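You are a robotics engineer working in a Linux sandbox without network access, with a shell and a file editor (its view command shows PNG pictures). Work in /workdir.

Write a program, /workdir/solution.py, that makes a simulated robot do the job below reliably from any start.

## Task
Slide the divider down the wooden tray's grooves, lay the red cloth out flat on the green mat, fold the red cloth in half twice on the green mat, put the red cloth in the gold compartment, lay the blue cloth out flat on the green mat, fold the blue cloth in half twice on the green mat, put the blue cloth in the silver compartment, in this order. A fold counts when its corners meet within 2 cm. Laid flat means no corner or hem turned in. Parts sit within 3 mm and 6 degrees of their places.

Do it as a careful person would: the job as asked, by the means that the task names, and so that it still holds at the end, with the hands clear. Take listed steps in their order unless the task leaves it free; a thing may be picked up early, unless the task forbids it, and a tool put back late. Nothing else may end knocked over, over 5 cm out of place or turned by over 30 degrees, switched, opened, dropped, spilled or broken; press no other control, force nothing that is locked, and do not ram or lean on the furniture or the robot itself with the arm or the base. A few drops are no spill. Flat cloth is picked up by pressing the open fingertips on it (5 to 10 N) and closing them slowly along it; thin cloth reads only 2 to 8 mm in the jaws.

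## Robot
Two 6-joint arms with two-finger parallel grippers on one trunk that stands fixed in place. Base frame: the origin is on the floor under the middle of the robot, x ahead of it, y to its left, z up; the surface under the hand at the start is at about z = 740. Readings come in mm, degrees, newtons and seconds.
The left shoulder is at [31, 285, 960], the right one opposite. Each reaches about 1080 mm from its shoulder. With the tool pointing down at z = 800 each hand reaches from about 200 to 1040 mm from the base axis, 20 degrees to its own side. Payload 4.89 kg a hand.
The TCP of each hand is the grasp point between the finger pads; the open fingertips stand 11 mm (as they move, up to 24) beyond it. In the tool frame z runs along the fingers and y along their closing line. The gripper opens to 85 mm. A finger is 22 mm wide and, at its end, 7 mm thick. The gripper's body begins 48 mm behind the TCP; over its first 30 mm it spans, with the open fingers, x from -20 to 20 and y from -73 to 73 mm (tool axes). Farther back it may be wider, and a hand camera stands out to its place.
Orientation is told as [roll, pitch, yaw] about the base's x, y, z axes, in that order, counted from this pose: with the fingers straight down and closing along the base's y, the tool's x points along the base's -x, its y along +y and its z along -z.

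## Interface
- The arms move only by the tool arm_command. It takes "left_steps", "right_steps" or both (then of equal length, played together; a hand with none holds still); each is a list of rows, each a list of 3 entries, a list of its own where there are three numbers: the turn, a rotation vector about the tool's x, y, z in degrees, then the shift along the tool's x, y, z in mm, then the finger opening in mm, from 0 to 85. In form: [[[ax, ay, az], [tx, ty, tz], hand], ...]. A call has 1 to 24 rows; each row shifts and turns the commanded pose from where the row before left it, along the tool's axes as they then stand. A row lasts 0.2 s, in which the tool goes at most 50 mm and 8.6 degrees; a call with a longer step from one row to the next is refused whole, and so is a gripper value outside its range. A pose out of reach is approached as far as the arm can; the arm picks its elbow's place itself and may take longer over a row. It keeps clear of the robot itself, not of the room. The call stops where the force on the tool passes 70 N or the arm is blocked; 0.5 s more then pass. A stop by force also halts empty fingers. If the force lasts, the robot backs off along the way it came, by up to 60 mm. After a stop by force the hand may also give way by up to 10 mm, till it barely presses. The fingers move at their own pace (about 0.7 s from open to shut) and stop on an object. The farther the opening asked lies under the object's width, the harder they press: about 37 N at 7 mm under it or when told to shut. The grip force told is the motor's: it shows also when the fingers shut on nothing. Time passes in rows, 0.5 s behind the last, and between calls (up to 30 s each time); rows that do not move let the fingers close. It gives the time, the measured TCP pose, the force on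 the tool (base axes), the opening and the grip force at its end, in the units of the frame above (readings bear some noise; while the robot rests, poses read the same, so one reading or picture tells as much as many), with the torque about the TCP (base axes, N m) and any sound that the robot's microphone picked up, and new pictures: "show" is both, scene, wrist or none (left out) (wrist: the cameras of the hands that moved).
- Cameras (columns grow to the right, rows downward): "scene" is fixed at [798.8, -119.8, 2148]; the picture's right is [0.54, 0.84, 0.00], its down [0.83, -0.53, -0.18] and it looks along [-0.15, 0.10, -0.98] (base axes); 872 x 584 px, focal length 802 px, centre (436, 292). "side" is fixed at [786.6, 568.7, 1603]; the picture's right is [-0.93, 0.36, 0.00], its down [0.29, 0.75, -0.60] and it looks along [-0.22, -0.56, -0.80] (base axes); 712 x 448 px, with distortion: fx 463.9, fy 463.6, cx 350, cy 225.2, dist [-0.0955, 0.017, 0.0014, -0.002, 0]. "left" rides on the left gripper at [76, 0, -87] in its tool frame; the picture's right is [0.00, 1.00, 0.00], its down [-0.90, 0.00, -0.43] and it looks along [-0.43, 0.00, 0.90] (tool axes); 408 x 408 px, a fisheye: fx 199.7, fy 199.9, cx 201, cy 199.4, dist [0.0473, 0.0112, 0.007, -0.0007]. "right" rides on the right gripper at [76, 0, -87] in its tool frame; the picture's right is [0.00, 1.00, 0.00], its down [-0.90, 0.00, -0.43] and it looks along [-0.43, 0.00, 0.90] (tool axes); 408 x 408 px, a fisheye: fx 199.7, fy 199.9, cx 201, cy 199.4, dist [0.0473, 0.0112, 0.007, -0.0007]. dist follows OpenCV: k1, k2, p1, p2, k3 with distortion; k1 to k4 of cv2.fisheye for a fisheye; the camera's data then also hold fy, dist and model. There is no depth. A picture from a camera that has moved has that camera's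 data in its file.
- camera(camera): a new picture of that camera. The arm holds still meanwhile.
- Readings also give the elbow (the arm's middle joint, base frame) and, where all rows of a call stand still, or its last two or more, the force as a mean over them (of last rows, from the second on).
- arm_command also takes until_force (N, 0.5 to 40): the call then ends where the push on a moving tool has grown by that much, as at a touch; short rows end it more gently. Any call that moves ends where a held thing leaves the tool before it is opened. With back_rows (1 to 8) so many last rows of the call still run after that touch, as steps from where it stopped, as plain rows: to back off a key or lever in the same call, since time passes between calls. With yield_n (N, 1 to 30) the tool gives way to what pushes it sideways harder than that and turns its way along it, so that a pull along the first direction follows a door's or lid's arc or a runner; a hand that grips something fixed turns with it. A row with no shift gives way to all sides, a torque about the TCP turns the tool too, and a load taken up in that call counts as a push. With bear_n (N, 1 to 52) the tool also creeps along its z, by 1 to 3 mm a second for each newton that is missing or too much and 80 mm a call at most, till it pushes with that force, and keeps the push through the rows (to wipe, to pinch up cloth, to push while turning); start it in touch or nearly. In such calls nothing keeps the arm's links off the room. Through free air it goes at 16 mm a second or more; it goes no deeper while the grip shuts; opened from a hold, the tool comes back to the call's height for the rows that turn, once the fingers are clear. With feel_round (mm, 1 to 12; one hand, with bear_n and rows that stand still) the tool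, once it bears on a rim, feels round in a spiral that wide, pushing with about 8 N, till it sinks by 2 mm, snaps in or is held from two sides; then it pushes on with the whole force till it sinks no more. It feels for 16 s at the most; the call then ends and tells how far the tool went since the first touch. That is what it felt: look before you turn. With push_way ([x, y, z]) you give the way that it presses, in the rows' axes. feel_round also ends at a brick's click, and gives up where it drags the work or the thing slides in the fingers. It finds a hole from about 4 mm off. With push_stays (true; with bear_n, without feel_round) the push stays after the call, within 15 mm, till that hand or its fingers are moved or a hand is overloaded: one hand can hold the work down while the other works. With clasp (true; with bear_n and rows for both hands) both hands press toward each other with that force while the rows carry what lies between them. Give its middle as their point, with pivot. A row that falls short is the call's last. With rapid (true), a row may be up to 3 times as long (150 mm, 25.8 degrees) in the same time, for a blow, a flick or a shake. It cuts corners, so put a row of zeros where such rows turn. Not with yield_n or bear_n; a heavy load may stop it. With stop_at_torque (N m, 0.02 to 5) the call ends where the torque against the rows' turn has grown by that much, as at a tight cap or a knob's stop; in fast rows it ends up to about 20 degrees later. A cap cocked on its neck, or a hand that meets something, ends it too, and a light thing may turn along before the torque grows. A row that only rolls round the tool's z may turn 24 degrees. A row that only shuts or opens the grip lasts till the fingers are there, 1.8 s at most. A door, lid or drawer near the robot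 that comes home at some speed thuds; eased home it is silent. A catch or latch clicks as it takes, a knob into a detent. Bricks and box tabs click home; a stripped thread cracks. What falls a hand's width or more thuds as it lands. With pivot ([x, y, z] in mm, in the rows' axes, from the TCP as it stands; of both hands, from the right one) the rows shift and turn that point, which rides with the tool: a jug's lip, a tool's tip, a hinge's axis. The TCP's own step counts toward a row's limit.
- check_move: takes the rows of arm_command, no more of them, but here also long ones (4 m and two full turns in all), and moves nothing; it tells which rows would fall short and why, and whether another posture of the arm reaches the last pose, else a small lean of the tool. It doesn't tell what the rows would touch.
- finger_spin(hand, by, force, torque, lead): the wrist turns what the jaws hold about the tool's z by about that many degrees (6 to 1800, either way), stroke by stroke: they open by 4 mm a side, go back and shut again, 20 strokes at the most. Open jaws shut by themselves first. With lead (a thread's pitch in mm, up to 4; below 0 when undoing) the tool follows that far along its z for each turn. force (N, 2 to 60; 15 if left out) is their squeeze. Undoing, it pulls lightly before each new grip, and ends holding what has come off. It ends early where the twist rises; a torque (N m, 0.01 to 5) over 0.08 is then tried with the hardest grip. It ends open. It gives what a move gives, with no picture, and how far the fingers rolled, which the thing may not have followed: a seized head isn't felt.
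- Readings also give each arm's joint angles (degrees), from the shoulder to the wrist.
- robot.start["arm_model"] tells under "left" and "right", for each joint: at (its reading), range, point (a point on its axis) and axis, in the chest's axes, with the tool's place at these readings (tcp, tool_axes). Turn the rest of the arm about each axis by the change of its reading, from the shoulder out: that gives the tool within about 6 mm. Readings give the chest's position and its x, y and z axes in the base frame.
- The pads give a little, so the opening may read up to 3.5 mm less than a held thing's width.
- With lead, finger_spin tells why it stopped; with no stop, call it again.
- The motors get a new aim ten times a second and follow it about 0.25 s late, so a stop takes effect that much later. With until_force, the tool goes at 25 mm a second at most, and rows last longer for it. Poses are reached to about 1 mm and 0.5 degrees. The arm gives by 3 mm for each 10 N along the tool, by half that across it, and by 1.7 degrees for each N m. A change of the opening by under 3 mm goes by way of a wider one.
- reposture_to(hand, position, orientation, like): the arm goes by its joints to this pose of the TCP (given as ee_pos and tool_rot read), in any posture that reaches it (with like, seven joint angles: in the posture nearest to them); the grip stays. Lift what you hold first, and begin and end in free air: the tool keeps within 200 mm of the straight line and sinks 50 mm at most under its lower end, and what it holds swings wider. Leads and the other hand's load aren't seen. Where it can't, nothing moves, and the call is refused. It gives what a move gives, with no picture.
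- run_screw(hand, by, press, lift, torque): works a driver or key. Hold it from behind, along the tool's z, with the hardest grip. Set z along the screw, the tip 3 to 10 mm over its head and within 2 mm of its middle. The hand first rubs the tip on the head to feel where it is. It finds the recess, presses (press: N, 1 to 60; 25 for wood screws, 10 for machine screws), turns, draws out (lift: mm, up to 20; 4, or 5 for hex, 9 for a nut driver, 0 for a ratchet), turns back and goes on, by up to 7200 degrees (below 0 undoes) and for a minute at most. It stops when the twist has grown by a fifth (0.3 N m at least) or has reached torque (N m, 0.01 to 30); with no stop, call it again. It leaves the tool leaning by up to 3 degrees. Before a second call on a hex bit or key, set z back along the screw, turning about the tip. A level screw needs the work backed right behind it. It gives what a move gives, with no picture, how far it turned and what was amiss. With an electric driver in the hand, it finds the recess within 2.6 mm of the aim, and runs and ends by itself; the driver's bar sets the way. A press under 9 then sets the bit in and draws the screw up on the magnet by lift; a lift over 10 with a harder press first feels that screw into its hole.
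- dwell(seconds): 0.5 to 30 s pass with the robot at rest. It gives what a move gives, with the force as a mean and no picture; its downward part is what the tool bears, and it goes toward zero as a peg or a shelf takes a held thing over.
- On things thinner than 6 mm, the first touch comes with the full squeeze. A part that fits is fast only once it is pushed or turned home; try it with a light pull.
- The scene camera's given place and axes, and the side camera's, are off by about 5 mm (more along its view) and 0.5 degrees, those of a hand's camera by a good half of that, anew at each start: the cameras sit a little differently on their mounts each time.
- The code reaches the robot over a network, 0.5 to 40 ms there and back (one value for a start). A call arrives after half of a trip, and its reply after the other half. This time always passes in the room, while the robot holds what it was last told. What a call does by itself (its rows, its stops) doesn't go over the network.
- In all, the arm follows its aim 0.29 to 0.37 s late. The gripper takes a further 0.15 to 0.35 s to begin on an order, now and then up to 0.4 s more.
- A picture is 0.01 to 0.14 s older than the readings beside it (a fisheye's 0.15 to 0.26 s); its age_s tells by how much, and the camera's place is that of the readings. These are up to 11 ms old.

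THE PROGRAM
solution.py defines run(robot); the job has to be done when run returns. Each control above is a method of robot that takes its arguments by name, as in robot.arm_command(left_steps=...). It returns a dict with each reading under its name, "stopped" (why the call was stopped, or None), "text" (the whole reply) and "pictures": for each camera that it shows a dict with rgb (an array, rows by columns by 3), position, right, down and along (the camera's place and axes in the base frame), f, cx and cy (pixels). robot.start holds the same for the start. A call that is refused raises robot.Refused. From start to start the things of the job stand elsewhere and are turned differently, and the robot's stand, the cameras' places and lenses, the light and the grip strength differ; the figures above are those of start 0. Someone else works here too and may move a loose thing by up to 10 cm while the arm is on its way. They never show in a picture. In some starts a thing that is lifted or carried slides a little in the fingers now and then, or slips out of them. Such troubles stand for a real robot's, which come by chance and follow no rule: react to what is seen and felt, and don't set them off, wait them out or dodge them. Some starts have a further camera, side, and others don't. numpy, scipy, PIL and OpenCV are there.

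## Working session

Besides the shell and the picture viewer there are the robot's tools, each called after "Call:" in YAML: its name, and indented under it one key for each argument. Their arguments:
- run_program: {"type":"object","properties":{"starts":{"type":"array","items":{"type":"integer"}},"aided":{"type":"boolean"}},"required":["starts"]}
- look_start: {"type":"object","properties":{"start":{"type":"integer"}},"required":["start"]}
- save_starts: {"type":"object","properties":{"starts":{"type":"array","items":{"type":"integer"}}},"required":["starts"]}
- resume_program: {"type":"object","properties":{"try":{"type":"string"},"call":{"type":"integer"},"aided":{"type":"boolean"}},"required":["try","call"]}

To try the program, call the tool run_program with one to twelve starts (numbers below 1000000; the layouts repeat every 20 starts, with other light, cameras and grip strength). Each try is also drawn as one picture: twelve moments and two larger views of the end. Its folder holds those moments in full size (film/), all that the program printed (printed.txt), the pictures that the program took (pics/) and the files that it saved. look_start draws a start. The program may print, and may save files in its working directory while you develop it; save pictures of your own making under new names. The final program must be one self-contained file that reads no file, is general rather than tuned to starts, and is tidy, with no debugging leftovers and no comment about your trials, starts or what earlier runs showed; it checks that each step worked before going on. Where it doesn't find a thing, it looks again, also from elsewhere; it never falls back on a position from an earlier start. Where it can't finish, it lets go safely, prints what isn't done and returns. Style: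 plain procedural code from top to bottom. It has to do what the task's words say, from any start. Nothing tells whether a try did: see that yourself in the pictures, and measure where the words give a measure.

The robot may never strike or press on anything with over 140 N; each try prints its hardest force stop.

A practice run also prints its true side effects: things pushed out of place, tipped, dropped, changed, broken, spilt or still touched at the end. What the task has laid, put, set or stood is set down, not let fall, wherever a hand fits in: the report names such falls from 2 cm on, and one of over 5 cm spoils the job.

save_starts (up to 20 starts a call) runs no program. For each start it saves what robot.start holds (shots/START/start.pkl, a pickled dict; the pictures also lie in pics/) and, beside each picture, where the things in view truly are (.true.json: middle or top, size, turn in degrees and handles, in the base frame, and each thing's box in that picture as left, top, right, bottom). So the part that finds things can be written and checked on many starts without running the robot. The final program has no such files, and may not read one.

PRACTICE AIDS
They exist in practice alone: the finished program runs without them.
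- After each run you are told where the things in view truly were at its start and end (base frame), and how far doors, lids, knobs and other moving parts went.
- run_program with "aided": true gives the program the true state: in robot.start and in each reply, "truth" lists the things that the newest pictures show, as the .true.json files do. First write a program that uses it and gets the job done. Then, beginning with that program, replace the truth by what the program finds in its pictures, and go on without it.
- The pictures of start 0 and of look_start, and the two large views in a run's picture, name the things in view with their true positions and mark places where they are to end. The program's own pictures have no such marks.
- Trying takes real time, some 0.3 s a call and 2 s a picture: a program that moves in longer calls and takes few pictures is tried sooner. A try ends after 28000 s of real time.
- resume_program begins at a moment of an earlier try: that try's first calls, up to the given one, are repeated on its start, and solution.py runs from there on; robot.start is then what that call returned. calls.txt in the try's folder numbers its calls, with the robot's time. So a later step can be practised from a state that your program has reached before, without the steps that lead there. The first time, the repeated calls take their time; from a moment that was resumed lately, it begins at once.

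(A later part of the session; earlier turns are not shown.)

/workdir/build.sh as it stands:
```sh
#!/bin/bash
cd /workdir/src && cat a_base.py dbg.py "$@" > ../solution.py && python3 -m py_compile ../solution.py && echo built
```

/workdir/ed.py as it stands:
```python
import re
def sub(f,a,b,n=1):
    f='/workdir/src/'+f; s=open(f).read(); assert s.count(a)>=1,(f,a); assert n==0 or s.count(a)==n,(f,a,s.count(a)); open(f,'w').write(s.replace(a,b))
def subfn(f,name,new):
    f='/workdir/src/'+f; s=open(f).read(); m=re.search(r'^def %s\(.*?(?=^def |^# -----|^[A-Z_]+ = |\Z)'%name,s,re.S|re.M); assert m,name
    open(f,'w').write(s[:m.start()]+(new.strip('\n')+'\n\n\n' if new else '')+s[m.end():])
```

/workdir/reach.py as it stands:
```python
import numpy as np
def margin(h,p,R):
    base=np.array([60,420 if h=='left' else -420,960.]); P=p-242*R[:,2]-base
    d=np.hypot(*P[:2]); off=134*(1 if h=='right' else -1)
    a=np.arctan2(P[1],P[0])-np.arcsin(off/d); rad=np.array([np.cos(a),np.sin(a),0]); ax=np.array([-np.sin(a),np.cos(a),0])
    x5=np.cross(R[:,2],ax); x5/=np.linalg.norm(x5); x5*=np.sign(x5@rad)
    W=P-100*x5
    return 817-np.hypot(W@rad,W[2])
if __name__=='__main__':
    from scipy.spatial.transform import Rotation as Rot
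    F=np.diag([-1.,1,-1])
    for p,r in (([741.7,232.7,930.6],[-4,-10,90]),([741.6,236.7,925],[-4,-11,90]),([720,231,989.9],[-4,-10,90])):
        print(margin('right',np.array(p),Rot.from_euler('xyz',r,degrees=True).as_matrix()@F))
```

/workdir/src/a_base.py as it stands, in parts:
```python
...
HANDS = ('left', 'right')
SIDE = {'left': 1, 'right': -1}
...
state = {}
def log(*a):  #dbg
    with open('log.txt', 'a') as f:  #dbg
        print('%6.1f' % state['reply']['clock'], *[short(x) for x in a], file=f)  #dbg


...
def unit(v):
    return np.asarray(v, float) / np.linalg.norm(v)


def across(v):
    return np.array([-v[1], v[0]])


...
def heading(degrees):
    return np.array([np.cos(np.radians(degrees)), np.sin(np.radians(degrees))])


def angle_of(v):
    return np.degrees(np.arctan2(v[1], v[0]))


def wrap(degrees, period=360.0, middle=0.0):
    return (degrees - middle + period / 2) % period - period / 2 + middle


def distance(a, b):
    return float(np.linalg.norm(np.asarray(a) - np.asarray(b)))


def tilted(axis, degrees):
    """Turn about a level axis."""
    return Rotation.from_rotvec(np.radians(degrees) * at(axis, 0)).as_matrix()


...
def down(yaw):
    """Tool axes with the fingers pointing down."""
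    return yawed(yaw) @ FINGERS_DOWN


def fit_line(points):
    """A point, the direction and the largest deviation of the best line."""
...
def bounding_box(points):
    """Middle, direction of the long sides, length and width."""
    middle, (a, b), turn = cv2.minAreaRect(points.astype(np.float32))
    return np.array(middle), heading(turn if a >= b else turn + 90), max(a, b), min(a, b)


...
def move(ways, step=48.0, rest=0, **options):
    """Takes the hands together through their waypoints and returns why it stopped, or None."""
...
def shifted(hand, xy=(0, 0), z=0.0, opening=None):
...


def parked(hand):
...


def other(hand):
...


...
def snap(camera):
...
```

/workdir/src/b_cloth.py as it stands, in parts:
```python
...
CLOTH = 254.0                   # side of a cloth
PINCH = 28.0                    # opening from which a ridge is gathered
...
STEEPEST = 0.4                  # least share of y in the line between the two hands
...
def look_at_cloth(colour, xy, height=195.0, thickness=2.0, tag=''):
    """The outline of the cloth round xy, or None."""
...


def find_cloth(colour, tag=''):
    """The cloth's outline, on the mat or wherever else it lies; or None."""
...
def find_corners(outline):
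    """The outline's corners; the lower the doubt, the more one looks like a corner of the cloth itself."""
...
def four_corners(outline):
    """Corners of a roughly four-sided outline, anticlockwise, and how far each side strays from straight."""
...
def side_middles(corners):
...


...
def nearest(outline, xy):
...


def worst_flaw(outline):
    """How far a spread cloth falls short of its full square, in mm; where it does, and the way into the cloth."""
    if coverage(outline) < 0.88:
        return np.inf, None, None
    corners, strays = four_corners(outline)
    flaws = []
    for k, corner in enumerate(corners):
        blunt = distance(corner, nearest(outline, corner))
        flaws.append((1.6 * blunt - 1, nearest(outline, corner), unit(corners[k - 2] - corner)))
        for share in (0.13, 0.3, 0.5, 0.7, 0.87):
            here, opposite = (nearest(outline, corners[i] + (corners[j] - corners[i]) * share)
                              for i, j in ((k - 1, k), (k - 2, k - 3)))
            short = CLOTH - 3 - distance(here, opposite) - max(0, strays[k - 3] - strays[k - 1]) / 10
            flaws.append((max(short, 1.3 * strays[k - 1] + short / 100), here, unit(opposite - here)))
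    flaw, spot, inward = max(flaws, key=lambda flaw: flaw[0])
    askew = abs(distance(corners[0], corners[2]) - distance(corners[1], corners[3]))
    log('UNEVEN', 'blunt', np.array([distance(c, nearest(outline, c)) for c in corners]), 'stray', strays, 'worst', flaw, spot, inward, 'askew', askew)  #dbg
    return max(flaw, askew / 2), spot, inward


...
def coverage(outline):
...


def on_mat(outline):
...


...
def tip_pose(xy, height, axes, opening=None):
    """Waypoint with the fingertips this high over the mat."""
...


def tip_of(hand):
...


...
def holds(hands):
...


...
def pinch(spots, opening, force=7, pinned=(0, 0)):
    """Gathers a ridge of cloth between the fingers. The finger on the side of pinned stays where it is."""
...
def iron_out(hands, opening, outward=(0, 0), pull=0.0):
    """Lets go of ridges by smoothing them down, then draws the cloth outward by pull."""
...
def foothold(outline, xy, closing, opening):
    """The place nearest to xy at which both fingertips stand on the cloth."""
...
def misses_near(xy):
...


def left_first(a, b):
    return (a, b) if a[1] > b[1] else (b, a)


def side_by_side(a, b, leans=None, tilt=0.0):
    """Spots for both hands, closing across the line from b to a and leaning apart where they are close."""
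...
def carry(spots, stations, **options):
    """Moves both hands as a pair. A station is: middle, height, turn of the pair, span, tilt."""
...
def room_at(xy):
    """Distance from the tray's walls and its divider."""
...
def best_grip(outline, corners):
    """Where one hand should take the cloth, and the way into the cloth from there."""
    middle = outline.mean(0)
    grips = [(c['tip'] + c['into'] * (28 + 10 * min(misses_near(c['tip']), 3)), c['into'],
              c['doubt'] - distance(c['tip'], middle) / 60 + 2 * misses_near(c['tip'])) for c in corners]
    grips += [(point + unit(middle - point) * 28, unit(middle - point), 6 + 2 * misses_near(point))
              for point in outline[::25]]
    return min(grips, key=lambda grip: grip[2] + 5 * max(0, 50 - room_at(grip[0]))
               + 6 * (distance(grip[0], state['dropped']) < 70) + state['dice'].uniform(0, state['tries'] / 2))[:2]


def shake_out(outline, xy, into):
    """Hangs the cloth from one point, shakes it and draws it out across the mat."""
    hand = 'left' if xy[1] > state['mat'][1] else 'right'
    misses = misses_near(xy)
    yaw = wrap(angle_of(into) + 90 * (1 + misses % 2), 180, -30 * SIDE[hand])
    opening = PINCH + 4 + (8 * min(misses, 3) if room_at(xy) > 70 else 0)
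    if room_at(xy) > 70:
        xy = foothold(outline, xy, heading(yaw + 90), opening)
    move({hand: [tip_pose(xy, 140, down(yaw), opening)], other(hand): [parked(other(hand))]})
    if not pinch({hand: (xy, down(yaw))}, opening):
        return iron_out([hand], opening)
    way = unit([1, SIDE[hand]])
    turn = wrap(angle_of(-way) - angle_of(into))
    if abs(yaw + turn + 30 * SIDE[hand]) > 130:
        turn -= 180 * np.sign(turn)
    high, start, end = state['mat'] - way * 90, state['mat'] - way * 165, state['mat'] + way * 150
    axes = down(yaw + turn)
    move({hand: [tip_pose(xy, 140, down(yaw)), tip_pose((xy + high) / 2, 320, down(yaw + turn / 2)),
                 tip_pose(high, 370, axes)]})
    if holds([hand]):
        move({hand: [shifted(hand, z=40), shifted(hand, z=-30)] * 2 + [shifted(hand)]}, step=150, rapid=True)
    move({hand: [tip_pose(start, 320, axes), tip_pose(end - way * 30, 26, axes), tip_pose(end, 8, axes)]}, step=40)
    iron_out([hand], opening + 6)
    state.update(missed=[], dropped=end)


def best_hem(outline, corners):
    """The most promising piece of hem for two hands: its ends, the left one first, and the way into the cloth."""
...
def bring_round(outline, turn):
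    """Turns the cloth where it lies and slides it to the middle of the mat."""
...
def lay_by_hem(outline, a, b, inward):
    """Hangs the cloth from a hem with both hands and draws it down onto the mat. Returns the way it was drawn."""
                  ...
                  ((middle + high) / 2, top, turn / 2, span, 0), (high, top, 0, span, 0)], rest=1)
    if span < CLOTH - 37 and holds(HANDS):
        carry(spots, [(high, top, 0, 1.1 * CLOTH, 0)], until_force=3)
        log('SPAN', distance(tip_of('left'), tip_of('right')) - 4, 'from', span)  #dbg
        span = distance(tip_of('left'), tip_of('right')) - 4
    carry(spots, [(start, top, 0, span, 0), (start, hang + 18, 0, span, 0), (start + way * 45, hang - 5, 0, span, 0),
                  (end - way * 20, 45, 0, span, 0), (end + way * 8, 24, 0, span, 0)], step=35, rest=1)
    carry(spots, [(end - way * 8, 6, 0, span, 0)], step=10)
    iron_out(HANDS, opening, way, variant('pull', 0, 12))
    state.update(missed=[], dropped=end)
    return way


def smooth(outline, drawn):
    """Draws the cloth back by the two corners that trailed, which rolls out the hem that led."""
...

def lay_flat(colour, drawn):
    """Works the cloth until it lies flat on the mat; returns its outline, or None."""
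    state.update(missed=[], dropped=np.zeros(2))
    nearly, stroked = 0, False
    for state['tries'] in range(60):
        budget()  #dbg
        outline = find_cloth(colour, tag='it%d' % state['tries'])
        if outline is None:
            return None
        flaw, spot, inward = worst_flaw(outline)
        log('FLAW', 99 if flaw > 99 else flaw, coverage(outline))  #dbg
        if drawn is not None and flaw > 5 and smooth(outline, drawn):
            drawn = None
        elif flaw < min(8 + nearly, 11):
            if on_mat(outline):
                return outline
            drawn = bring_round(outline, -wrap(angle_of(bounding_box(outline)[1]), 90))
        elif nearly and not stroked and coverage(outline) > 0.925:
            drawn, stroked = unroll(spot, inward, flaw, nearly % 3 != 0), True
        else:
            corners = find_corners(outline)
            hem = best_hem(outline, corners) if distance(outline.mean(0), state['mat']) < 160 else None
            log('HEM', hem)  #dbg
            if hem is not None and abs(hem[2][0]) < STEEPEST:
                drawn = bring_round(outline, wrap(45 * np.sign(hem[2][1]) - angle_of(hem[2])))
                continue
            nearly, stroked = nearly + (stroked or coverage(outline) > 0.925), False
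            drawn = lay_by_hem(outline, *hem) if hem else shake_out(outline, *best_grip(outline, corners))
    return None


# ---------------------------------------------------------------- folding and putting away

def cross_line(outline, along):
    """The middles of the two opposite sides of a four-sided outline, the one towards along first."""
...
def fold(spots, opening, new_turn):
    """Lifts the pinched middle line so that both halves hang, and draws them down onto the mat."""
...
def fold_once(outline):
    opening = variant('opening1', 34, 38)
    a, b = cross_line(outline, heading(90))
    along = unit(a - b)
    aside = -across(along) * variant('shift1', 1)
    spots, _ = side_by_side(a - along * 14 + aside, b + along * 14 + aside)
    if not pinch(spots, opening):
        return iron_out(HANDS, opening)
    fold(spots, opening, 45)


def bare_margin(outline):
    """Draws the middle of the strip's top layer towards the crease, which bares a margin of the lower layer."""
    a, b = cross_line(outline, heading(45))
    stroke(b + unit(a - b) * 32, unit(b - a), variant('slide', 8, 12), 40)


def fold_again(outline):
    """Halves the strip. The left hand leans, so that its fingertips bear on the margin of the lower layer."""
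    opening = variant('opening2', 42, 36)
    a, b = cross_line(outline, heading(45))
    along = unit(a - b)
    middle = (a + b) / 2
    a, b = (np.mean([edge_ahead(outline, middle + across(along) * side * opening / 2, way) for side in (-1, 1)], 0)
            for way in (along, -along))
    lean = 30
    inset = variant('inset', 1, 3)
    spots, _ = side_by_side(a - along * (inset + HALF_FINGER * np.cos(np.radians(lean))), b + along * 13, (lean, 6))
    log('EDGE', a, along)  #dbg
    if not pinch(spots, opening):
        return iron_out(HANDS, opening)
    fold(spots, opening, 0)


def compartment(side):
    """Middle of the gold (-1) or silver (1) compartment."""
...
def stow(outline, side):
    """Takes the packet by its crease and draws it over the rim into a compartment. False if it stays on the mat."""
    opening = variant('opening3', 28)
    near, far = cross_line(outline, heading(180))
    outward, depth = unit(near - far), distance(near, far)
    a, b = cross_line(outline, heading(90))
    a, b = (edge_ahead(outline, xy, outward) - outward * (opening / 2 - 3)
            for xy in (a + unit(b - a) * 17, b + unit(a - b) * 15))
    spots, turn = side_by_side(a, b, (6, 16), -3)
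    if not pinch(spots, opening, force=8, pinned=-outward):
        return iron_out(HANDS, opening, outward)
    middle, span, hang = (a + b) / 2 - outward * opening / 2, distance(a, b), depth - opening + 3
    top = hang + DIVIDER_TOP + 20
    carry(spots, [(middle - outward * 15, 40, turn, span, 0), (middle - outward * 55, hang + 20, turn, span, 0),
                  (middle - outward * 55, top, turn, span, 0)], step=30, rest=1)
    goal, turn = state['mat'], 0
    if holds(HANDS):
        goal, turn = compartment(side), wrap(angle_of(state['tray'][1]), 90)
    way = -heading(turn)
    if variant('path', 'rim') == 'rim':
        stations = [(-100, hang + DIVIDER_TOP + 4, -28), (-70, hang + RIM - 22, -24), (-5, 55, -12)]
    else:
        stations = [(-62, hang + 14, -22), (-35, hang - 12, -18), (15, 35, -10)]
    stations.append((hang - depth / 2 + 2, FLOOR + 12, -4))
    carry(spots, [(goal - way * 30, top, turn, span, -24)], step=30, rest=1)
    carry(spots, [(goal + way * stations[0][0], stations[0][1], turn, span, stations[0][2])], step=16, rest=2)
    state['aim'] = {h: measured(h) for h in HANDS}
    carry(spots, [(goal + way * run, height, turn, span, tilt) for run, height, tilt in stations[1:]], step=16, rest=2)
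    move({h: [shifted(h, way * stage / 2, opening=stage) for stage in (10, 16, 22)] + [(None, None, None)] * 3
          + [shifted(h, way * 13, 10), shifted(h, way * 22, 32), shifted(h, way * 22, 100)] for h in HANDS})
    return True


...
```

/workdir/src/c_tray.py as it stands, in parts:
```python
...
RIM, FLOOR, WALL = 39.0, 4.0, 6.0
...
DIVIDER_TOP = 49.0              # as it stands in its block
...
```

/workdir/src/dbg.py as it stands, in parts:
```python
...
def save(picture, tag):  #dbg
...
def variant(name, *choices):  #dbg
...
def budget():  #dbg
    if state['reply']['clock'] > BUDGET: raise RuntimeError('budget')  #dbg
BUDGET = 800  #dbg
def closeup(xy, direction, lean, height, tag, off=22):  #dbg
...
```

View /workdir/pics/a.png

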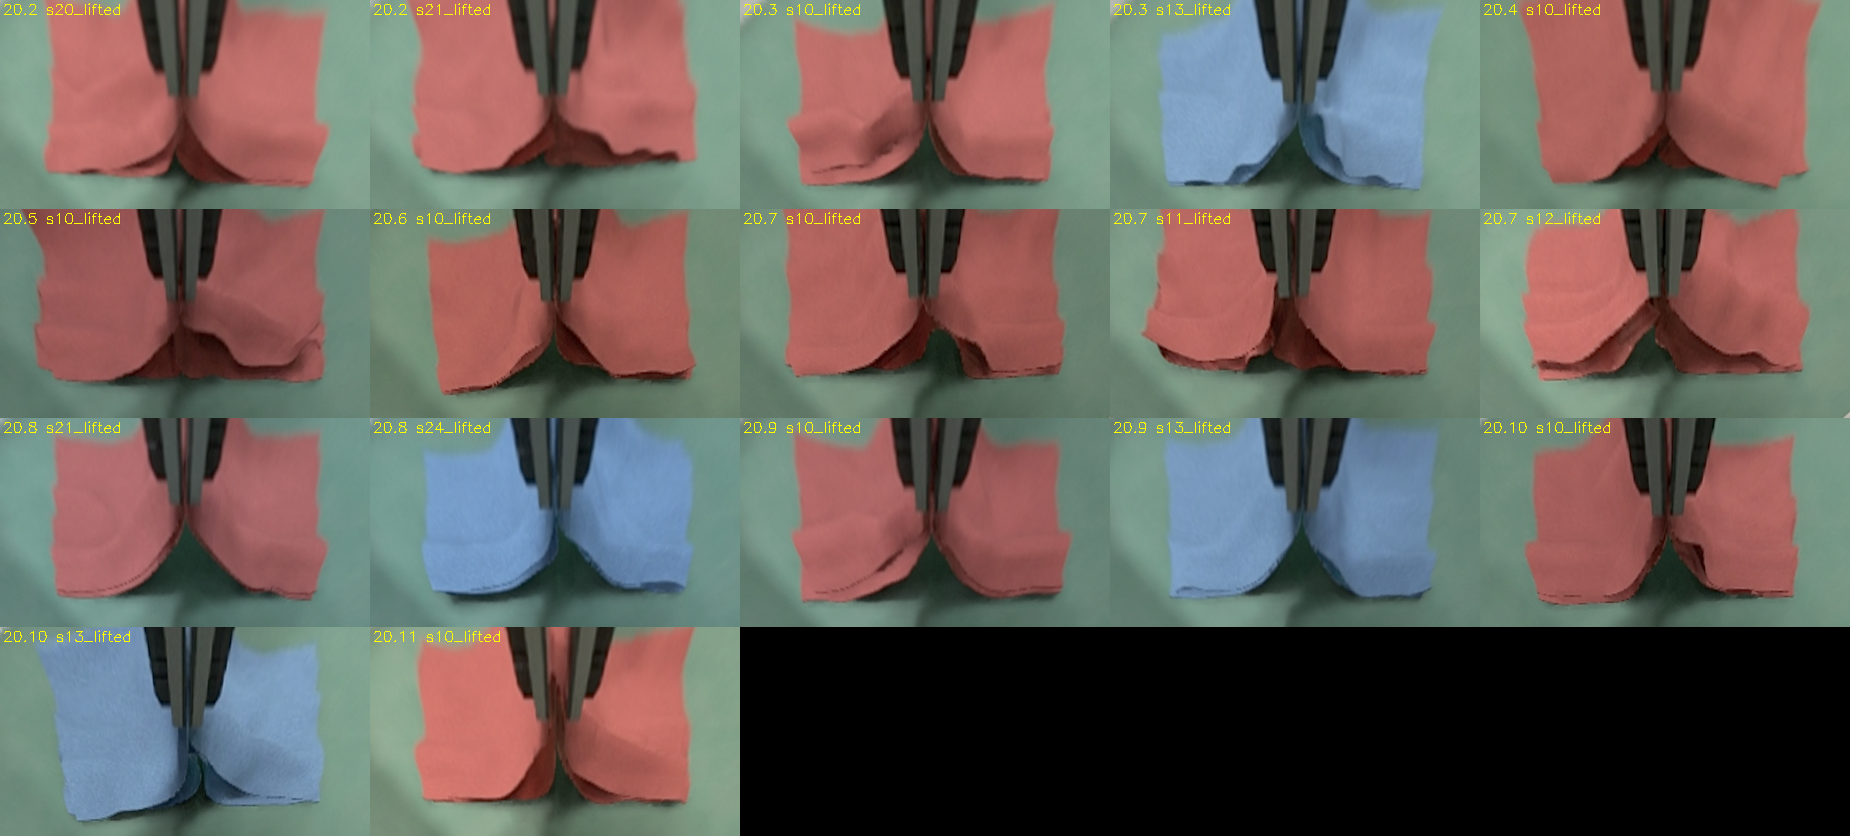

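```bash
cd /workdir; cp src/b_cloth.py src/b_cloth_020.py; cat > /tmp/e.py <<'E'
from ed import sub, subfn
f='b_cloth.py'
subfn(f,'stroke','')
subfn(f,'bare_margin','')
subfn(f,'shake_out','''
def shake_out(outline, xy, into):
    """Hangs the cloth from one point, shakes it and draws it out across the mat, that point first."""
    hand, misses = hand_for(xy), misses_near(xy)
    yaw = wrap(angle_of(into) + 90 * (1 + misses % 2), 180, -30 * SIDE[hand])
    opening = PINCH + 4 + (8 * min(misses, 3) if room_at(xy) > 70 else 0)
    if room_at(xy) > 70:
        xy = foothold(outline, xy, heading(yaw + 90), opening)
    move({hand: [tip_pose(xy, 140, down(yaw), opening)], other(hand): [parked(other(hand))]})
    if not pinch({hand: (xy, down(yaw))}, opening):
        return iron_out([hand], opening)
    turns = {course: wrap(course + 180 - angle_of(into)) for course in (45, -45, 135, -135)}
    course = min(turns, key=lambda course: abs(yaw + turns[course] + 30 * SIDE[hand]) + abs(course))
    way, turn = heading(course), turns[course]
    high, start, end = state['mat'] - way * 90, state['mat'] - way * 165, state['mat'] + way * 140
    axes = down(yaw + turn)
    move({hand: [tip_pose(xy, 140, down(yaw)), tip_pose((xy + high) / 2, 320, down(yaw + turn / 2)),
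                 tip_pose(high, 370, axes)]})
    if holds([hand]):
        move({hand: [shifted(hand, z=40), shifted(hand, z=-30)] * 2 + [shifted(hand)]}, step=150, rapid=True)
    move({hand: [tip_pose(start, 320, axes), tip_pose(end - way * 30, 60, axes), tip_pose(end + way * 22, 42, axes)]},
         step=40, rest=1)
    move({hand: [tip_pose(end - way * 16, 6, axes)]}, step=12)
    iron_out([hand], opening + 16, way * (1 - misses % 2))
    state.update(missed=[], dropped=end)
''')
sub(f,'''def left_first(a, b):''','''def hand_for(xy):
    return 'left' if xy[1] > state['mat'][1] else 'right'


def left_first(a, b):''')
sub(f,"""    grips = [(c['tip'] + c['into'] * (28 + 10""","""    depth = variant('depth', 30, 46)
    grips = [(c['tip'] + c['into'] * (depth + 10""")
subfn(f,'unroll','''
def open_flap(outline, corner):
    """Undoes a corner that is creased in: lifts it, brushes it back over the mat and irons it outward."""
    k = np.argmin(np.linalg.norm(outline - corner, axis=1))
    spot, inward = outline[k], across(fit_line(outline[np.arange(k - 8, k + 9) % len(outline)])[1])
    hand, flap = hand_for(spot), min(distance(spot, corner), 30)
    how = variant('repair', 'edge', 'deep')
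    depth, opening = (2, 30) if how == 'edge' else (flap + 8, 26)
    log('FLICK', spot, inward, flap)  #dbg
    axes = down(wrap(angle_of(inward) + 90, 180, -30 * SIDE[hand]))
    move({other(hand): [parked(other(hand))]})
    if pinch({hand: (spot + inward * (depth + opening / 2), axes)}, opening, pinned=inward):
        xy, leaning = tip_of(hand), tilted(across(inward), 42) @ axes
        save(snap(hand), 'flap')  #dbg
        move({hand: [tip_pose(xy + inward * 10, 50, axes)]}, step=20, rest=1)
        save(snap(hand), 'flap')  #dbg
        move({hand: [tip_pose(xy - inward * 30, 30, leaning)]}, step=20, rest=1)
        save(snap(hand), 'flap')  #dbg
        move({hand: [tip_pose(xy - inward * 20, 8, leaning), tip_pose(xy + inward * 5, 6, leaning)]}, step=8, rest=1)
        save(snap(hand), 'flap')  #dbg
        move({hand: [tip_pose(xy + inward * 10, 5, axes)]}, step=8)
    iron_out([hand], opening + depth + flap, -inward, 14)


def any_hem(outline):
    """A side of a cloth that lies spread, picked at random."""
    corners = four_corners(outline)[0]
    k = np.argmax(side_middles(corners) @ heading(180 * state['dice'].integers(2) + state['dice'].uniform(-55, 55)))
    a, b = corners[k], corners[(k + 1) % 4]
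    return (*left_first(a, b), across(unit(b - a)))
''')
subfn(f,'worst_flaw','''
def bluntest(outline):
    """The corner of a spread cloth that the outline misses by most, and by how many mm."""
    return max(((corner, distance(corner, nearest(outline, corner))) for corner in four_corners(outline)[0]),
               key=lambda found: found[1])


def unevenness(outline):
    """How far a cloth falls short of its full square, in mm."""
    if coverage(outline) < 0.88:
        return np.inf
    corners, strays = four_corners(outline)
    spans = [distance(*(nearest(outline, corners[i] + (corners[j] - corners[i]) * share)
                        for i, j in ((k - 1, k), (k - 2, k - 3))))
             for k in (0, 1) for share in (0.13, 0.3, 0.5, 0.7, 0.87)]
    askew = abs(distance(corners[0], corners[2]) - distance(corners[1], corners[3]))
    log('UNEVEN', 'blunt', np.array([distance(c, nearest(outline, c)) for c in corners]), 'stray', strays, 'span', min(spans), 'askew', askew)  #dbg
    return max(1.6 * bluntest(outline)[1] - 1, 1.3 * strays.max(), CLOTH - 3 - min(spans), askew / 2)
''')
subfn(f,'lay_flat','''
def lay_flat(colour, drawn):
    """Works the cloth until it lies flat on the mat; returns its outline, or None."""
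    state.update(missed=[], dropped=np.zeros(2))
    nearly, opened = 0, 0
    for state['tries'] in range(60):
        budget()  #dbg
        outline = find_cloth(colour, tag='it%d' % state['tries'])
        if outline is None:
            return None
        flaw, spread = unevenness(outline), coverage(outline) > 0.925
        log('FLAW', 99 if flaw > 99 else flaw, coverage(outline))  #dbg
        if drawn is not None and flaw > 5 and smooth(outline, drawn):
            drawn = None
        elif flaw < min(8 + nearly, 11):
            if on_mat(outline):
                return outline
            drawn = bring_round(outline, -wrap(angle_of(bounding_box(outline)[1]), 90))
        elif spread and opened < 2 and bluntest(outline)[1] > 7:
            drawn, opened = open_flap(outline, bluntest(outline)[0]), opened + 1
        else:
            corners = find_corners(outline)
            hem = best_hem(outline, corners) if distance(outline.mean(0), state['mat']) < 160 else None
            if spread and nearly:
                hem = any_hem(outline)
            log('HEM', hem)  #dbg
            if hem is not None and abs(hem[2][0]) < STEEPEST:
                drawn = bring_round(outline, wrap(45 * np.sign(hem[2][1]) - angle_of(hem[2])))
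                continue
            nearly, opened = nearly + spread, 0
            drawn = lay_by_hem(outline, *hem) if hem else shake_out(outline, *best_grip(outline, corners))
    return None
''')
subfn(f,'fold_again','''
def fold_again(outline):
    """Halves the strip. Its crease is lifted first, which arches both layers under the left hand."""
    opening = variant('opening2', 46, 64)
    a, b = cross_line(outline, heading(45))
    along = unit(a - b)
    spots, _ = side_by_side(a - along * variant('inset', 16, 24), b + along * 16, (4, 21))
    lift = variant('lift', 0, 25, 25)
    if lift:
        if not pinch({'right': spots['right']}, opening):
            return iron_out(HANDS, opening)
        move({'right': [shifted('right', along * 3, lift)]}, step=15)
    if not pinch({'left': spots['left']} if lift else spots, opening):
        move({'right': [shifted('right', -along * 3, 4 - lift)]}, step=15)
        return iron_out(HANDS, opening)
    save(snap('left'), 'pinched')  #dbg
    fold(spots, opening, 0)
''')
sub(f,'''    bare_margin(outline)
    outline = look_at_cloth(colour, state['mat'], 195, 3, tag='bared')
    closeup(cross_line(outline, heading(45))[0], 45, 15, 30, 'strip')  #dbg
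''','')
sub(f,"variant('shift1', 1)","variant('shift1', 2)")
sub(f,"variant('opening1', 34, 38)","36")
sub(f,"variant('opening3', 28)","variant('opening3', 32, 40)")
sub(f,"iron_out(HANDS, opening, way, variant('pull', 0, 12))","iron_out(HANDS, opening, way, 6)")
sub(f,'''    if variant('path', 'rim') == 'rim':
        stations = [(-100, hang + DIVIDER_TOP + 4, -28), (-70, hang + RIM - 22, -24), (-5, 55, -12)]
    else:
        stations = [(-62, hang + 14, -22), (-35, hang - 12, -18), (15, 35, -10)]
    stations.append((hang - depth / 2 + 2, FLOOR + 12, -4))
''','''    stations = [(-100, hang + DIVIDER_TOP + 4, -28), (-70, hang + RIM - 22, -24), (-5, 55, -12),
                (hang - depth / 2 + 2, FLOOR + 12, -4)]
''')
E
python3 /tmp/e.py; ./build.sh c_tray.py b_cloth.py e13.py; sed -n '/^def stow/,/^def is_stowed/p' src/b_cloth.py; R=runs/016_start6; SIDE=1 python3 mock.py 0 $R/v01.pkl $R/v02.pkl $R/v07.pkl $R/v08.pkl $R/v09.pkl $R/v10.pkl $R/v11.pkl | head -20; cat mock.py | head -70
```

```text
built
def stow(outline, side):
    """Takes the packet by its crease and draws it over the rim into a compartment. False if it stays on the mat."""
    opening = variant('opening3', 32, 40)
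    near, far = cross_line(outline, heading(180))
    outward, depth = unit(near - far), distance(near, far)
    a, b = cross_line(outline, heading(90))
    a, b = (edge_ahead(outline, xy, outward) - outward * (opening / 2 - 3)
            for xy in (a + unit(b - a) * 17, b + unit(a - b) * 15))
    spots, turn = side_by_side(a, b, (6, 16), -3)
    if not pinch(spots, opening, force=8, pinned=-outward):
        return iron_out(HANDS, opening, outward)
    middle, span, hang = (a + b) / 2 - outward * opening / 2, distance(a, b), depth - opening + 3
    top = hang + DIVIDER_TOP + 20
    carry(spots, [(middle - outward * 15, 40, turn, span, 0), (middle - outward * 55, hang + 20, turn, span, 0),
                  (middle - outward * 55, top, turn, span, 0)], step=30, rest=1)
    goal, turn = state['mat'], 0
    if holds(HANDS):
        goal, turn = compartment(side), wrap(angle_of(state['tray'][1]), 90)
    way = -heading(turn)
    stations = [(-100, hang + DIVIDER_TOP + 4, -28), (-70, hang + RIM - 22, -24), (-5, 55, -12),
                (hang - depth / 2 + 2, FLOOR + 12, -4)]
    carry(spots, [(goal - way * 30, top, turn, span, -24)], step=30, rest=1)
    carry(spots, [(goal + way * stations[0][0], stations[0][1], turn, span, stations[0][2])], step=16, rest=2)
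    state['aim'] = {h: measured(h) for h in HANDS}
    carry(spots, [(goal + way * run, height, turn, span, tilt) for run, height, tilt in stations[1:]], step=16, rest=2)
    move({h: [shifted(h, way * stage / 2, opening=stage) for stage in (10, 16, 22)] + [(None, None, None)] * 3
          + [shifted(h, way * 13, 10), shifted(h, way * 22, 32), shifted(h, way * 22, 100)] for h in HANDS})
    return True


def is_stowed(colour, side):
Not done: folding the red cloth and putting it in the gold compartment
Not done: folding the blue cloth and putting it in the silver compartment
   2.1 SEARCH mat_in left 0 [614.5, 13.0]
   5.0 MOUNT right [0.0, 0.0, 0.0]
   7.9 MOUNT left [0.0, 0.0, 0.0]
  13.1 MAT Z 740.6
  16.1 TRAY SCORE 0.9959999918937683
  16.1 SEARCH tray_in left 0 [[616.0, 330.0], [1.0, 0.0]]
  19.2 TRAY [613.4, 330.5] 0.105 [346.3, 175.1]
  19.2 LABELS [5.2, 4.2]
  22.1 LOOK 1 it0 top 800.0
  25.0 SEARCH cloth_in left 0 [551.1, -291.3]
  27.9 LOOK 2 pile area 12686.3 box [139.6, 136.4] mid [543.8, -292.2] top 800.0
  27.9 FLAW 99 0.197
  27.9 HEM None
  27.9 VARIANT depth 46
  32.7 MOMENT [[[0, 0, 0], [0, 0, 7]]]
  34.8 PINCH [1.8] [40]
  51.0 LOOK 3 it1 area 63664.7 box [257.6, 255.0] mid [599.9, 24.2] top 800.0
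  51.0 UNEVEN blunt [0.4, 2.3, 2.7, 3.2] stray [1.1, 1.2, 2.5, 3.5] span 250.6 askew 2.7
"""Kinematic stand-in: catches coding errors only. usage: mock.py start pkl..."""
import sys,os,pickle,json,glob,numpy as np,inspect,importlib.util,shutil
from scipy.spatial.transform import Rotation as Rot
F=np.diag([-1.,1,-1])
from reach import margin
class Refused(Exception): pass
class Robot:
    Refused=Refused
    def __init__(s,k,files):
        s.start=pickle.load(open(f'/workdir/shots/{k}/start.pkl','rb')); s.files=files; s.t=0
        j=json.load(open(glob.glob(f'/workdir/shots/{k}/pics/*scene.true.json')[0]))
        s.start['truth']=j if isinstance(j,list) else j.get('things',j)
        s.p={h:np.array(s.start[h+'_ee_pos']) for h in('left','right')}; s.R={h:F.copy() for h in s.p}; s.g={h:85. for h in s.p}; s.last=s.start['pictures']['left']
    def reply(s):
        r=dict(clock=s.t,stopped=None,text='',pictures={})
        for h in s.p:
            r.update({h+'_ee_pos':s.p[h].tolist(),h+'_tool_rot':Rot.from_matrix(s.R[h]@F).as_euler('xyz',degrees=True).tolist(),h+'_opening':max(s.g[h],1.8),h+'_gripper_force':40.,h+'_wrist_force':[0,0,7],h+'_moment':[0,0,0]})
        return r
    def arm_command(s,left_steps=None,right_steps=None,**kw):
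        assert not(left_steps and right_steps) or len(left_steps)==len(right_steps)
        for h,rows in(('left',left_steps),('right',right_steps)):
            assert rows is None or 0<len(rows)<=24
            for w,t,g in rows or []:
                k=3 if kw.get('rapid') else 1
                assert np.linalg.norm(w)<=8.6*k and np.linalg.norm(t)<=50*k and 0<=g<=85,(w,t,g)
                json.dumps([w,t,g,kw])
                s.p[h]=s.p[h]+s.R[h]@t; s.R[h]=s.R[h]@Rot.from_rotvec(np.radians(w)).as_matrix(); s.g[h]=g
                if margin(h,s.p[h],s.R[h])<12: print('REACH',h,s.p[h].round(),round(margin(h,s.p[h],s.R[h])),inspect.stack()[2].function,inspect.stack()[3].function)
                if s.p[h][2]<755 and 'until_force' not in kw: print('LOW',h,s.p[h])
        s.t+=.2*len(left_steps or right_steps)+.5
        names=[f.function for f in inspect.stack()[:4]]
        r=s.reply()
        if 'feel_mat' in names and 'until_force' in kw: s.p['left'][2]=763.5; r=s.reply(); r['stopped']='force'
        if kw.get('until_force')==12: s.p['left'][2]+=6; r=s.reply(); r['stopped']='force'
        return r
    def check_move(s,**kw): return dict(text='all rows can be reached',stopped=None)
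    def dwell(s,seconds): return s.reply()
    def camera(s,camera):
        s.start["x"]=0
        names=[f.function for f in inspect.stack()[:6]]
        if camera in('scene','side'): return dict(pictures={camera:s.start['pictures'][camera]},text='',stopped=None)
        if any(n.startswith('look_at_cloth') for n in names) and s.files: s.last=pickle.load(open(s.files.pop(0),'rb'))['pic']
        else:
            for n,f in (('search','s01_search_mat_in'),('look_at_tray','s03_tray'),('pick_divider','s07_divider'),('insert_divider','s08_hover'),('divider_seated','s09_final')):
                if n in names: s.last=pickle.load(open(f'/workdir/runs/011_start0/{f}.pkl','rb'))['pic']; break
        return dict(pictures={camera:dict(s.last)},text='',stopped=None)
files=[os.path.abspath(f) for f in sys.argv[2:]]
shutil.rmtree('/tmp/mock',ignore_errors=True); os.makedirs('/tmp/mock'); os.chdir('/tmp/mock')
spec=importlib.util.spec_from_file_location('sol','/workdir/solution.py'); m=importlib.util.module_from_spec(spec); spec.loader.exec_module(m)
pk=m.pack; m.pack=lambda c,sd: pk(os.environ.get('COLOUR',c),int(os.environ.get('SIDE',sd)))
m.mount_error=lambda p:np.zeros(3)
m.run(Robot(int(sys.argv[1]),files))
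if os.path.exists('log.txt'): print(''.join(l[:170].rstrip()+'\n' for l in open('log.txt') if ' move ' not in l))
```

```bash
cd /workdir; cat > /tmp/e.py <<'E'
from ed import sub, subfn
f='b_cloth.py'
sub(f,'''    move({h: [shifted(h, way * stage / 2, opening=stage) for stage in (10, 16, 22)] + [(None, None, None)] * 3
          + [shifted(h, way * 13, 10), shifted(h, way * 22, 32), shifted(h, way * 22, 100)] for h in HANDS})
''','''    wide = opening - 10
    move({h: [shifted(h, way * stage / 2, opening=stage) for stage in np.linspace(10, wide, 3)]
          + [(None, None, None)] * 3
          + [shifted(h, way * (wide / 2 + 2), 10), shifted(h, way * 22, 32), shifted(h, way * 22, 100)] for h in HANDS})
''')
sub(f,'''    top = hang + DIVIDER_TOP + 20
''','''    top = hang + DIVIDER_TOP + 20
    carry(spots, [(middle - outward * 15, 40, turn, span, 0)], step=30, rest=1)  #dbg
    save(snap('left'), 'raised')  #dbg
''')
sub('dbg.py','BUDGET = 800','BUDGET = 700')
E
python3 /tmp/e.py; ./build.sh c_tray.py b_cloth.py e13.py; R=runs/016_start6; Q=runs/020_start0; SIDE=1 python3 mock.py 0 $R/v01.pkl $R/v02.pkl $Q/v03.pkl $Q/v19.pkl $Q/v19.pkl $Q/v19.pkl $Q/v19.pkl $Q/v19.pkl $Q/v19.pkl $Q/v19.pkl $Q/v19.pkl $Q/v19.pkl  $R/v07.pkl $R/v08.pkl $R/v09.pkl $R/v10.pkl $R/v11.pkl | grep -vE "MOMENT|PINCH|UNEVEN" | head -90 | cut -c1-130
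python3 - <<'E'
import sys; sys.path.insert(0,'/workdir')
exec(open('/workdir/solution.py').read().split('def get_ready')[0])
from reach import margin
state['z']=741; mat=np.array([614,15.])
for hand in HANDS:
  for course in (45,-45,135,-135):
    way=heading(course); w=99
    for yaw in range(-120,121,15):
      for xy,h in ((mat-way*90,410),(mat-way*165,320),(mat+way*162,42),(mat+way*124,6)):
        p,R,_=tip_pose(xy,h,down(yaw-30*SIDE[hand])); w=min(w,margin(hand,p,R))
    print(hand,course,round(w))
E
```

```text
built
Not done: folding the red cloth and putting it in the gold compartment
Not done: folding the blue cloth and putting it in the silver compartment
   2.1 SEARCH mat_in left 0 [614.5, 13.0]
   5.0 MOUNT right [0.0, 0.0, 0.0]
   7.9 MOUNT left [0.0, 0.0, 0.0]
  13.1 MAT Z 740.6
  16.1 TRAY SCORE 0.9959999918937683
  16.1 SEARCH tray_in left 0 [[616.0, 330.0], [1.0, 0.0]]
  19.2 TRAY [613.4, 330.5] 0.105 [346.3, 175.1]
  19.2 LABELS [5.2, 4.2]
  22.1 LOOK 1 it0 top 800.0
  25.0 SEARCH cloth_in left 0 [551.1, -291.3]
  27.9 LOOK 2 pile area 12686.3 box [139.6, 136.4] mid [543.8, -292.2] top 800.0
  27.9 FLAW 99 0.197
  27.9 HEM None
  27.9 VARIANT depth 46
  51.0 LOOK 3 it1 area 20837.3 box [164.2, 159.7] mid [669.5, -47.5] top 800.0
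  51.0 FLAW 99 0.323
  51.0 HEM [[613.8, 35.5], [596.2, -115.5], [0.993, -0.116]]
  61.4 SPAN 275.4 from 105.2
  74.0 LOOK 4 it2 area 62285.3 box [257.4, 250.6] mid [615.0, -1.9] top 800.0
  74.0 FLAW 18.5 0.965
  74.0 SMOOTH 39.6
  85.2 LOOK 5 it3 area 62285.3 box [257.4, 250.6] mid [615.0, -1.9] top 800.0
  85.2 FLAW 18.5 0.965
  85.2 VARIANT repair deep
  85.2 FLICK [730.9, 115.6] [-0.741, -0.672] 12.2
 108.5 LOOK 6 it4 area 62285.3 box [257.4, 250.6] mid [615.0, -1.9] top 800.0
 108.5 FLAW 18.5 0.965
 108.5 VARIANT repair deep
 108.5 FLICK [730.9, 115.6] [-0.741, -0.672] 12.2
 131.8 LOOK 7 it5 area 62285.3 box [257.4, 250.6] mid [615.0, -1.9] top 800.0
 131.8 FLAW 18.5 0.965
 131.8 HEM [[502.0, 128.6], [490.5, -118.6], [0.999, -0.046]]
 153.5 LOOK 8 it6 area 62285.3 box [257.4, 250.6] mid [615.0, -1.9] top 800.0
 153.5 FLAW 18.5 0.965
 153.5 SMOOTH 39.6
 164.7 LOOK 9 it7 area 62285.3 box [257.4, 250.6] mid [615.0, -1.9] top 800.0
 164.7 FLAW 18.5 0.965
 164.7 VARIANT repair deep
 164.7 FLICK [730.9, 115.6] [-0.741, -0.672] 12.2
 188.0 LOOK 10 it8 area 62285.3 box [257.4, 250.6] mid [615.0, -1.9] top 800.0
 188.0 FLAW 18.5 0.965
 188.0 VARIANT repair edge
 188.0 FLICK [730.9, 115.6] [-0.741, -0.672] 12.2
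 211.1 LOOK 11 it9 area 62285.3 box [257.4, 250.6] mid [615.0, -1.9] top 800.0
 211.1 FLAW 18.5 0.965
 211.1 HEM [[495.0, 129.9], [488.9, -121.7], [1.0, -0.024]]
 232.8 LOOK 12 it10 area 62285.3 box [257.4, 250.6] mid [615.0, -1.9] top 800.0
 232.8 FLAW 18.5 0.965
 232.8 SMOOTH 39.6
 244.0 LOOK 13 it11 area 63664.7 box [257.6, 255.0] mid [599.9, 24.2] top 800.0
 244.0 FLAW 4.6 0.987
 244.0 VARIANT shift1 2
 263.9 LOOK 14 once area 32901.9 box [267.8, 131.5] mid [614.2, 21.9] top 800.0
 263.9 MEASURES 126.5 260.3 stray [3.2, 1.0, 0.8, 7.8] blunt [0.2, 0.6, 1.4, 9.1] askew 3.3 sides [256.7, 123.9, 264.0, 129.3]
 263.9 MEASURES 126.5 260.3 stray [3.2, 1.0, 0.8, 7.8] blunt [0.2, 0.6, 1.4, 9.1] askew 3.3 sides [256.7, 123.9, 264.0, 129.3]
 263.9 VARIANT opening2 64
 263.9 VARIANT inset 24
 263.9 VARIANT lift 25
 292.5 LOOK 15 after area 16694.6 box [134.5, 130.9] mid [623.0, 12.1] top 800.0
 292.5 MEASURES 128.1 130.6 stray [6.3, 1.4, 0.5, 2.0] blunt [2.8, 7.1, 1.1, 3.3] askew 3.5 sides [131.2, 128.9, 130.1, 127.3]
 293.8 LOOK 16 again area 16233.4 box [132.7, 129.3] mid [623.0, 12.5] top 800.0
 293.8 MEASURES 126.1 128.9 stray [5.8, 1.9, 0.8, 1.6] blunt [2.2, 6.8, 0.7, 2.9] askew 4.7 sides [129.8, 127.2, 128.0, 125.0]
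 300.3 TRAY [613.2, 330.4] 0.117 [345.9, 174.7]
 300.3 VARIANT opening3 40
 324.8 LOOK 17 stowed top 800.0
 327.7 LOOK 18 it0 top 800.0
 330.6 SEARCH cloth_in left 0 [551.1, -291.3]
 333.5 LOOK 19 pile area 11914.2 box [143.3, 124.8] mid [544.1, -296.7] top 800.0
 333.5 FLAW 99 0.185
 333.5 HEM None
 333.5 VARIANT depth 46
 355.6 LOOK 20 it1 top 800.0
 358.5 SEARCH cloth_in left 0 [551.1, -291.3]
 361.4 LOOK 21 pile area 11914.2 box [143.3, 124.8] mid [544.1, -296.7] top 800.0
 361.4 FLAW 99 0.185
 361.4 HEM None
 361.4 VARIANT depth 46
 383.5 LOOK 22 it2 top 800.0
 386.4 SEARCH cloth_in left 0 [551.1, -291.3]
 389.3 LOOK 23 pile area 11914.2 box [143.3, 124.8] mid [544.1, -296.7] top 800.0
 389.3 FLAW 99 0.185
 389.3 HEM None
 389.3 VARIANT depth 30
 411.4 LOOK 24 it3 top 800.0
 414.3 SEARCH cloth_in left 0 [551.1, -291.3]
 417.2 LOOK 25 pile area 11914.2 box [143.3, 124.8] mid [544.1, -296.7] top 800.0
 417.2 FLAW 99 0.185
 417.2 HEM None
left 45 90
left -45 75
left 135 -9
left -135 68
right 45 57
right -45 73
right 135 56
right -135 -26
```

```bash
cd /workdir; python3 -c "
from ed import sub
sub('b_cloth.py','for course in (45, -45, 135, -135)}','for course in (45, -45, -135 * SIDE[hand])}')"; ./build.sh c_tray.py b_cloth.py e13.py
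```

```text
built
```

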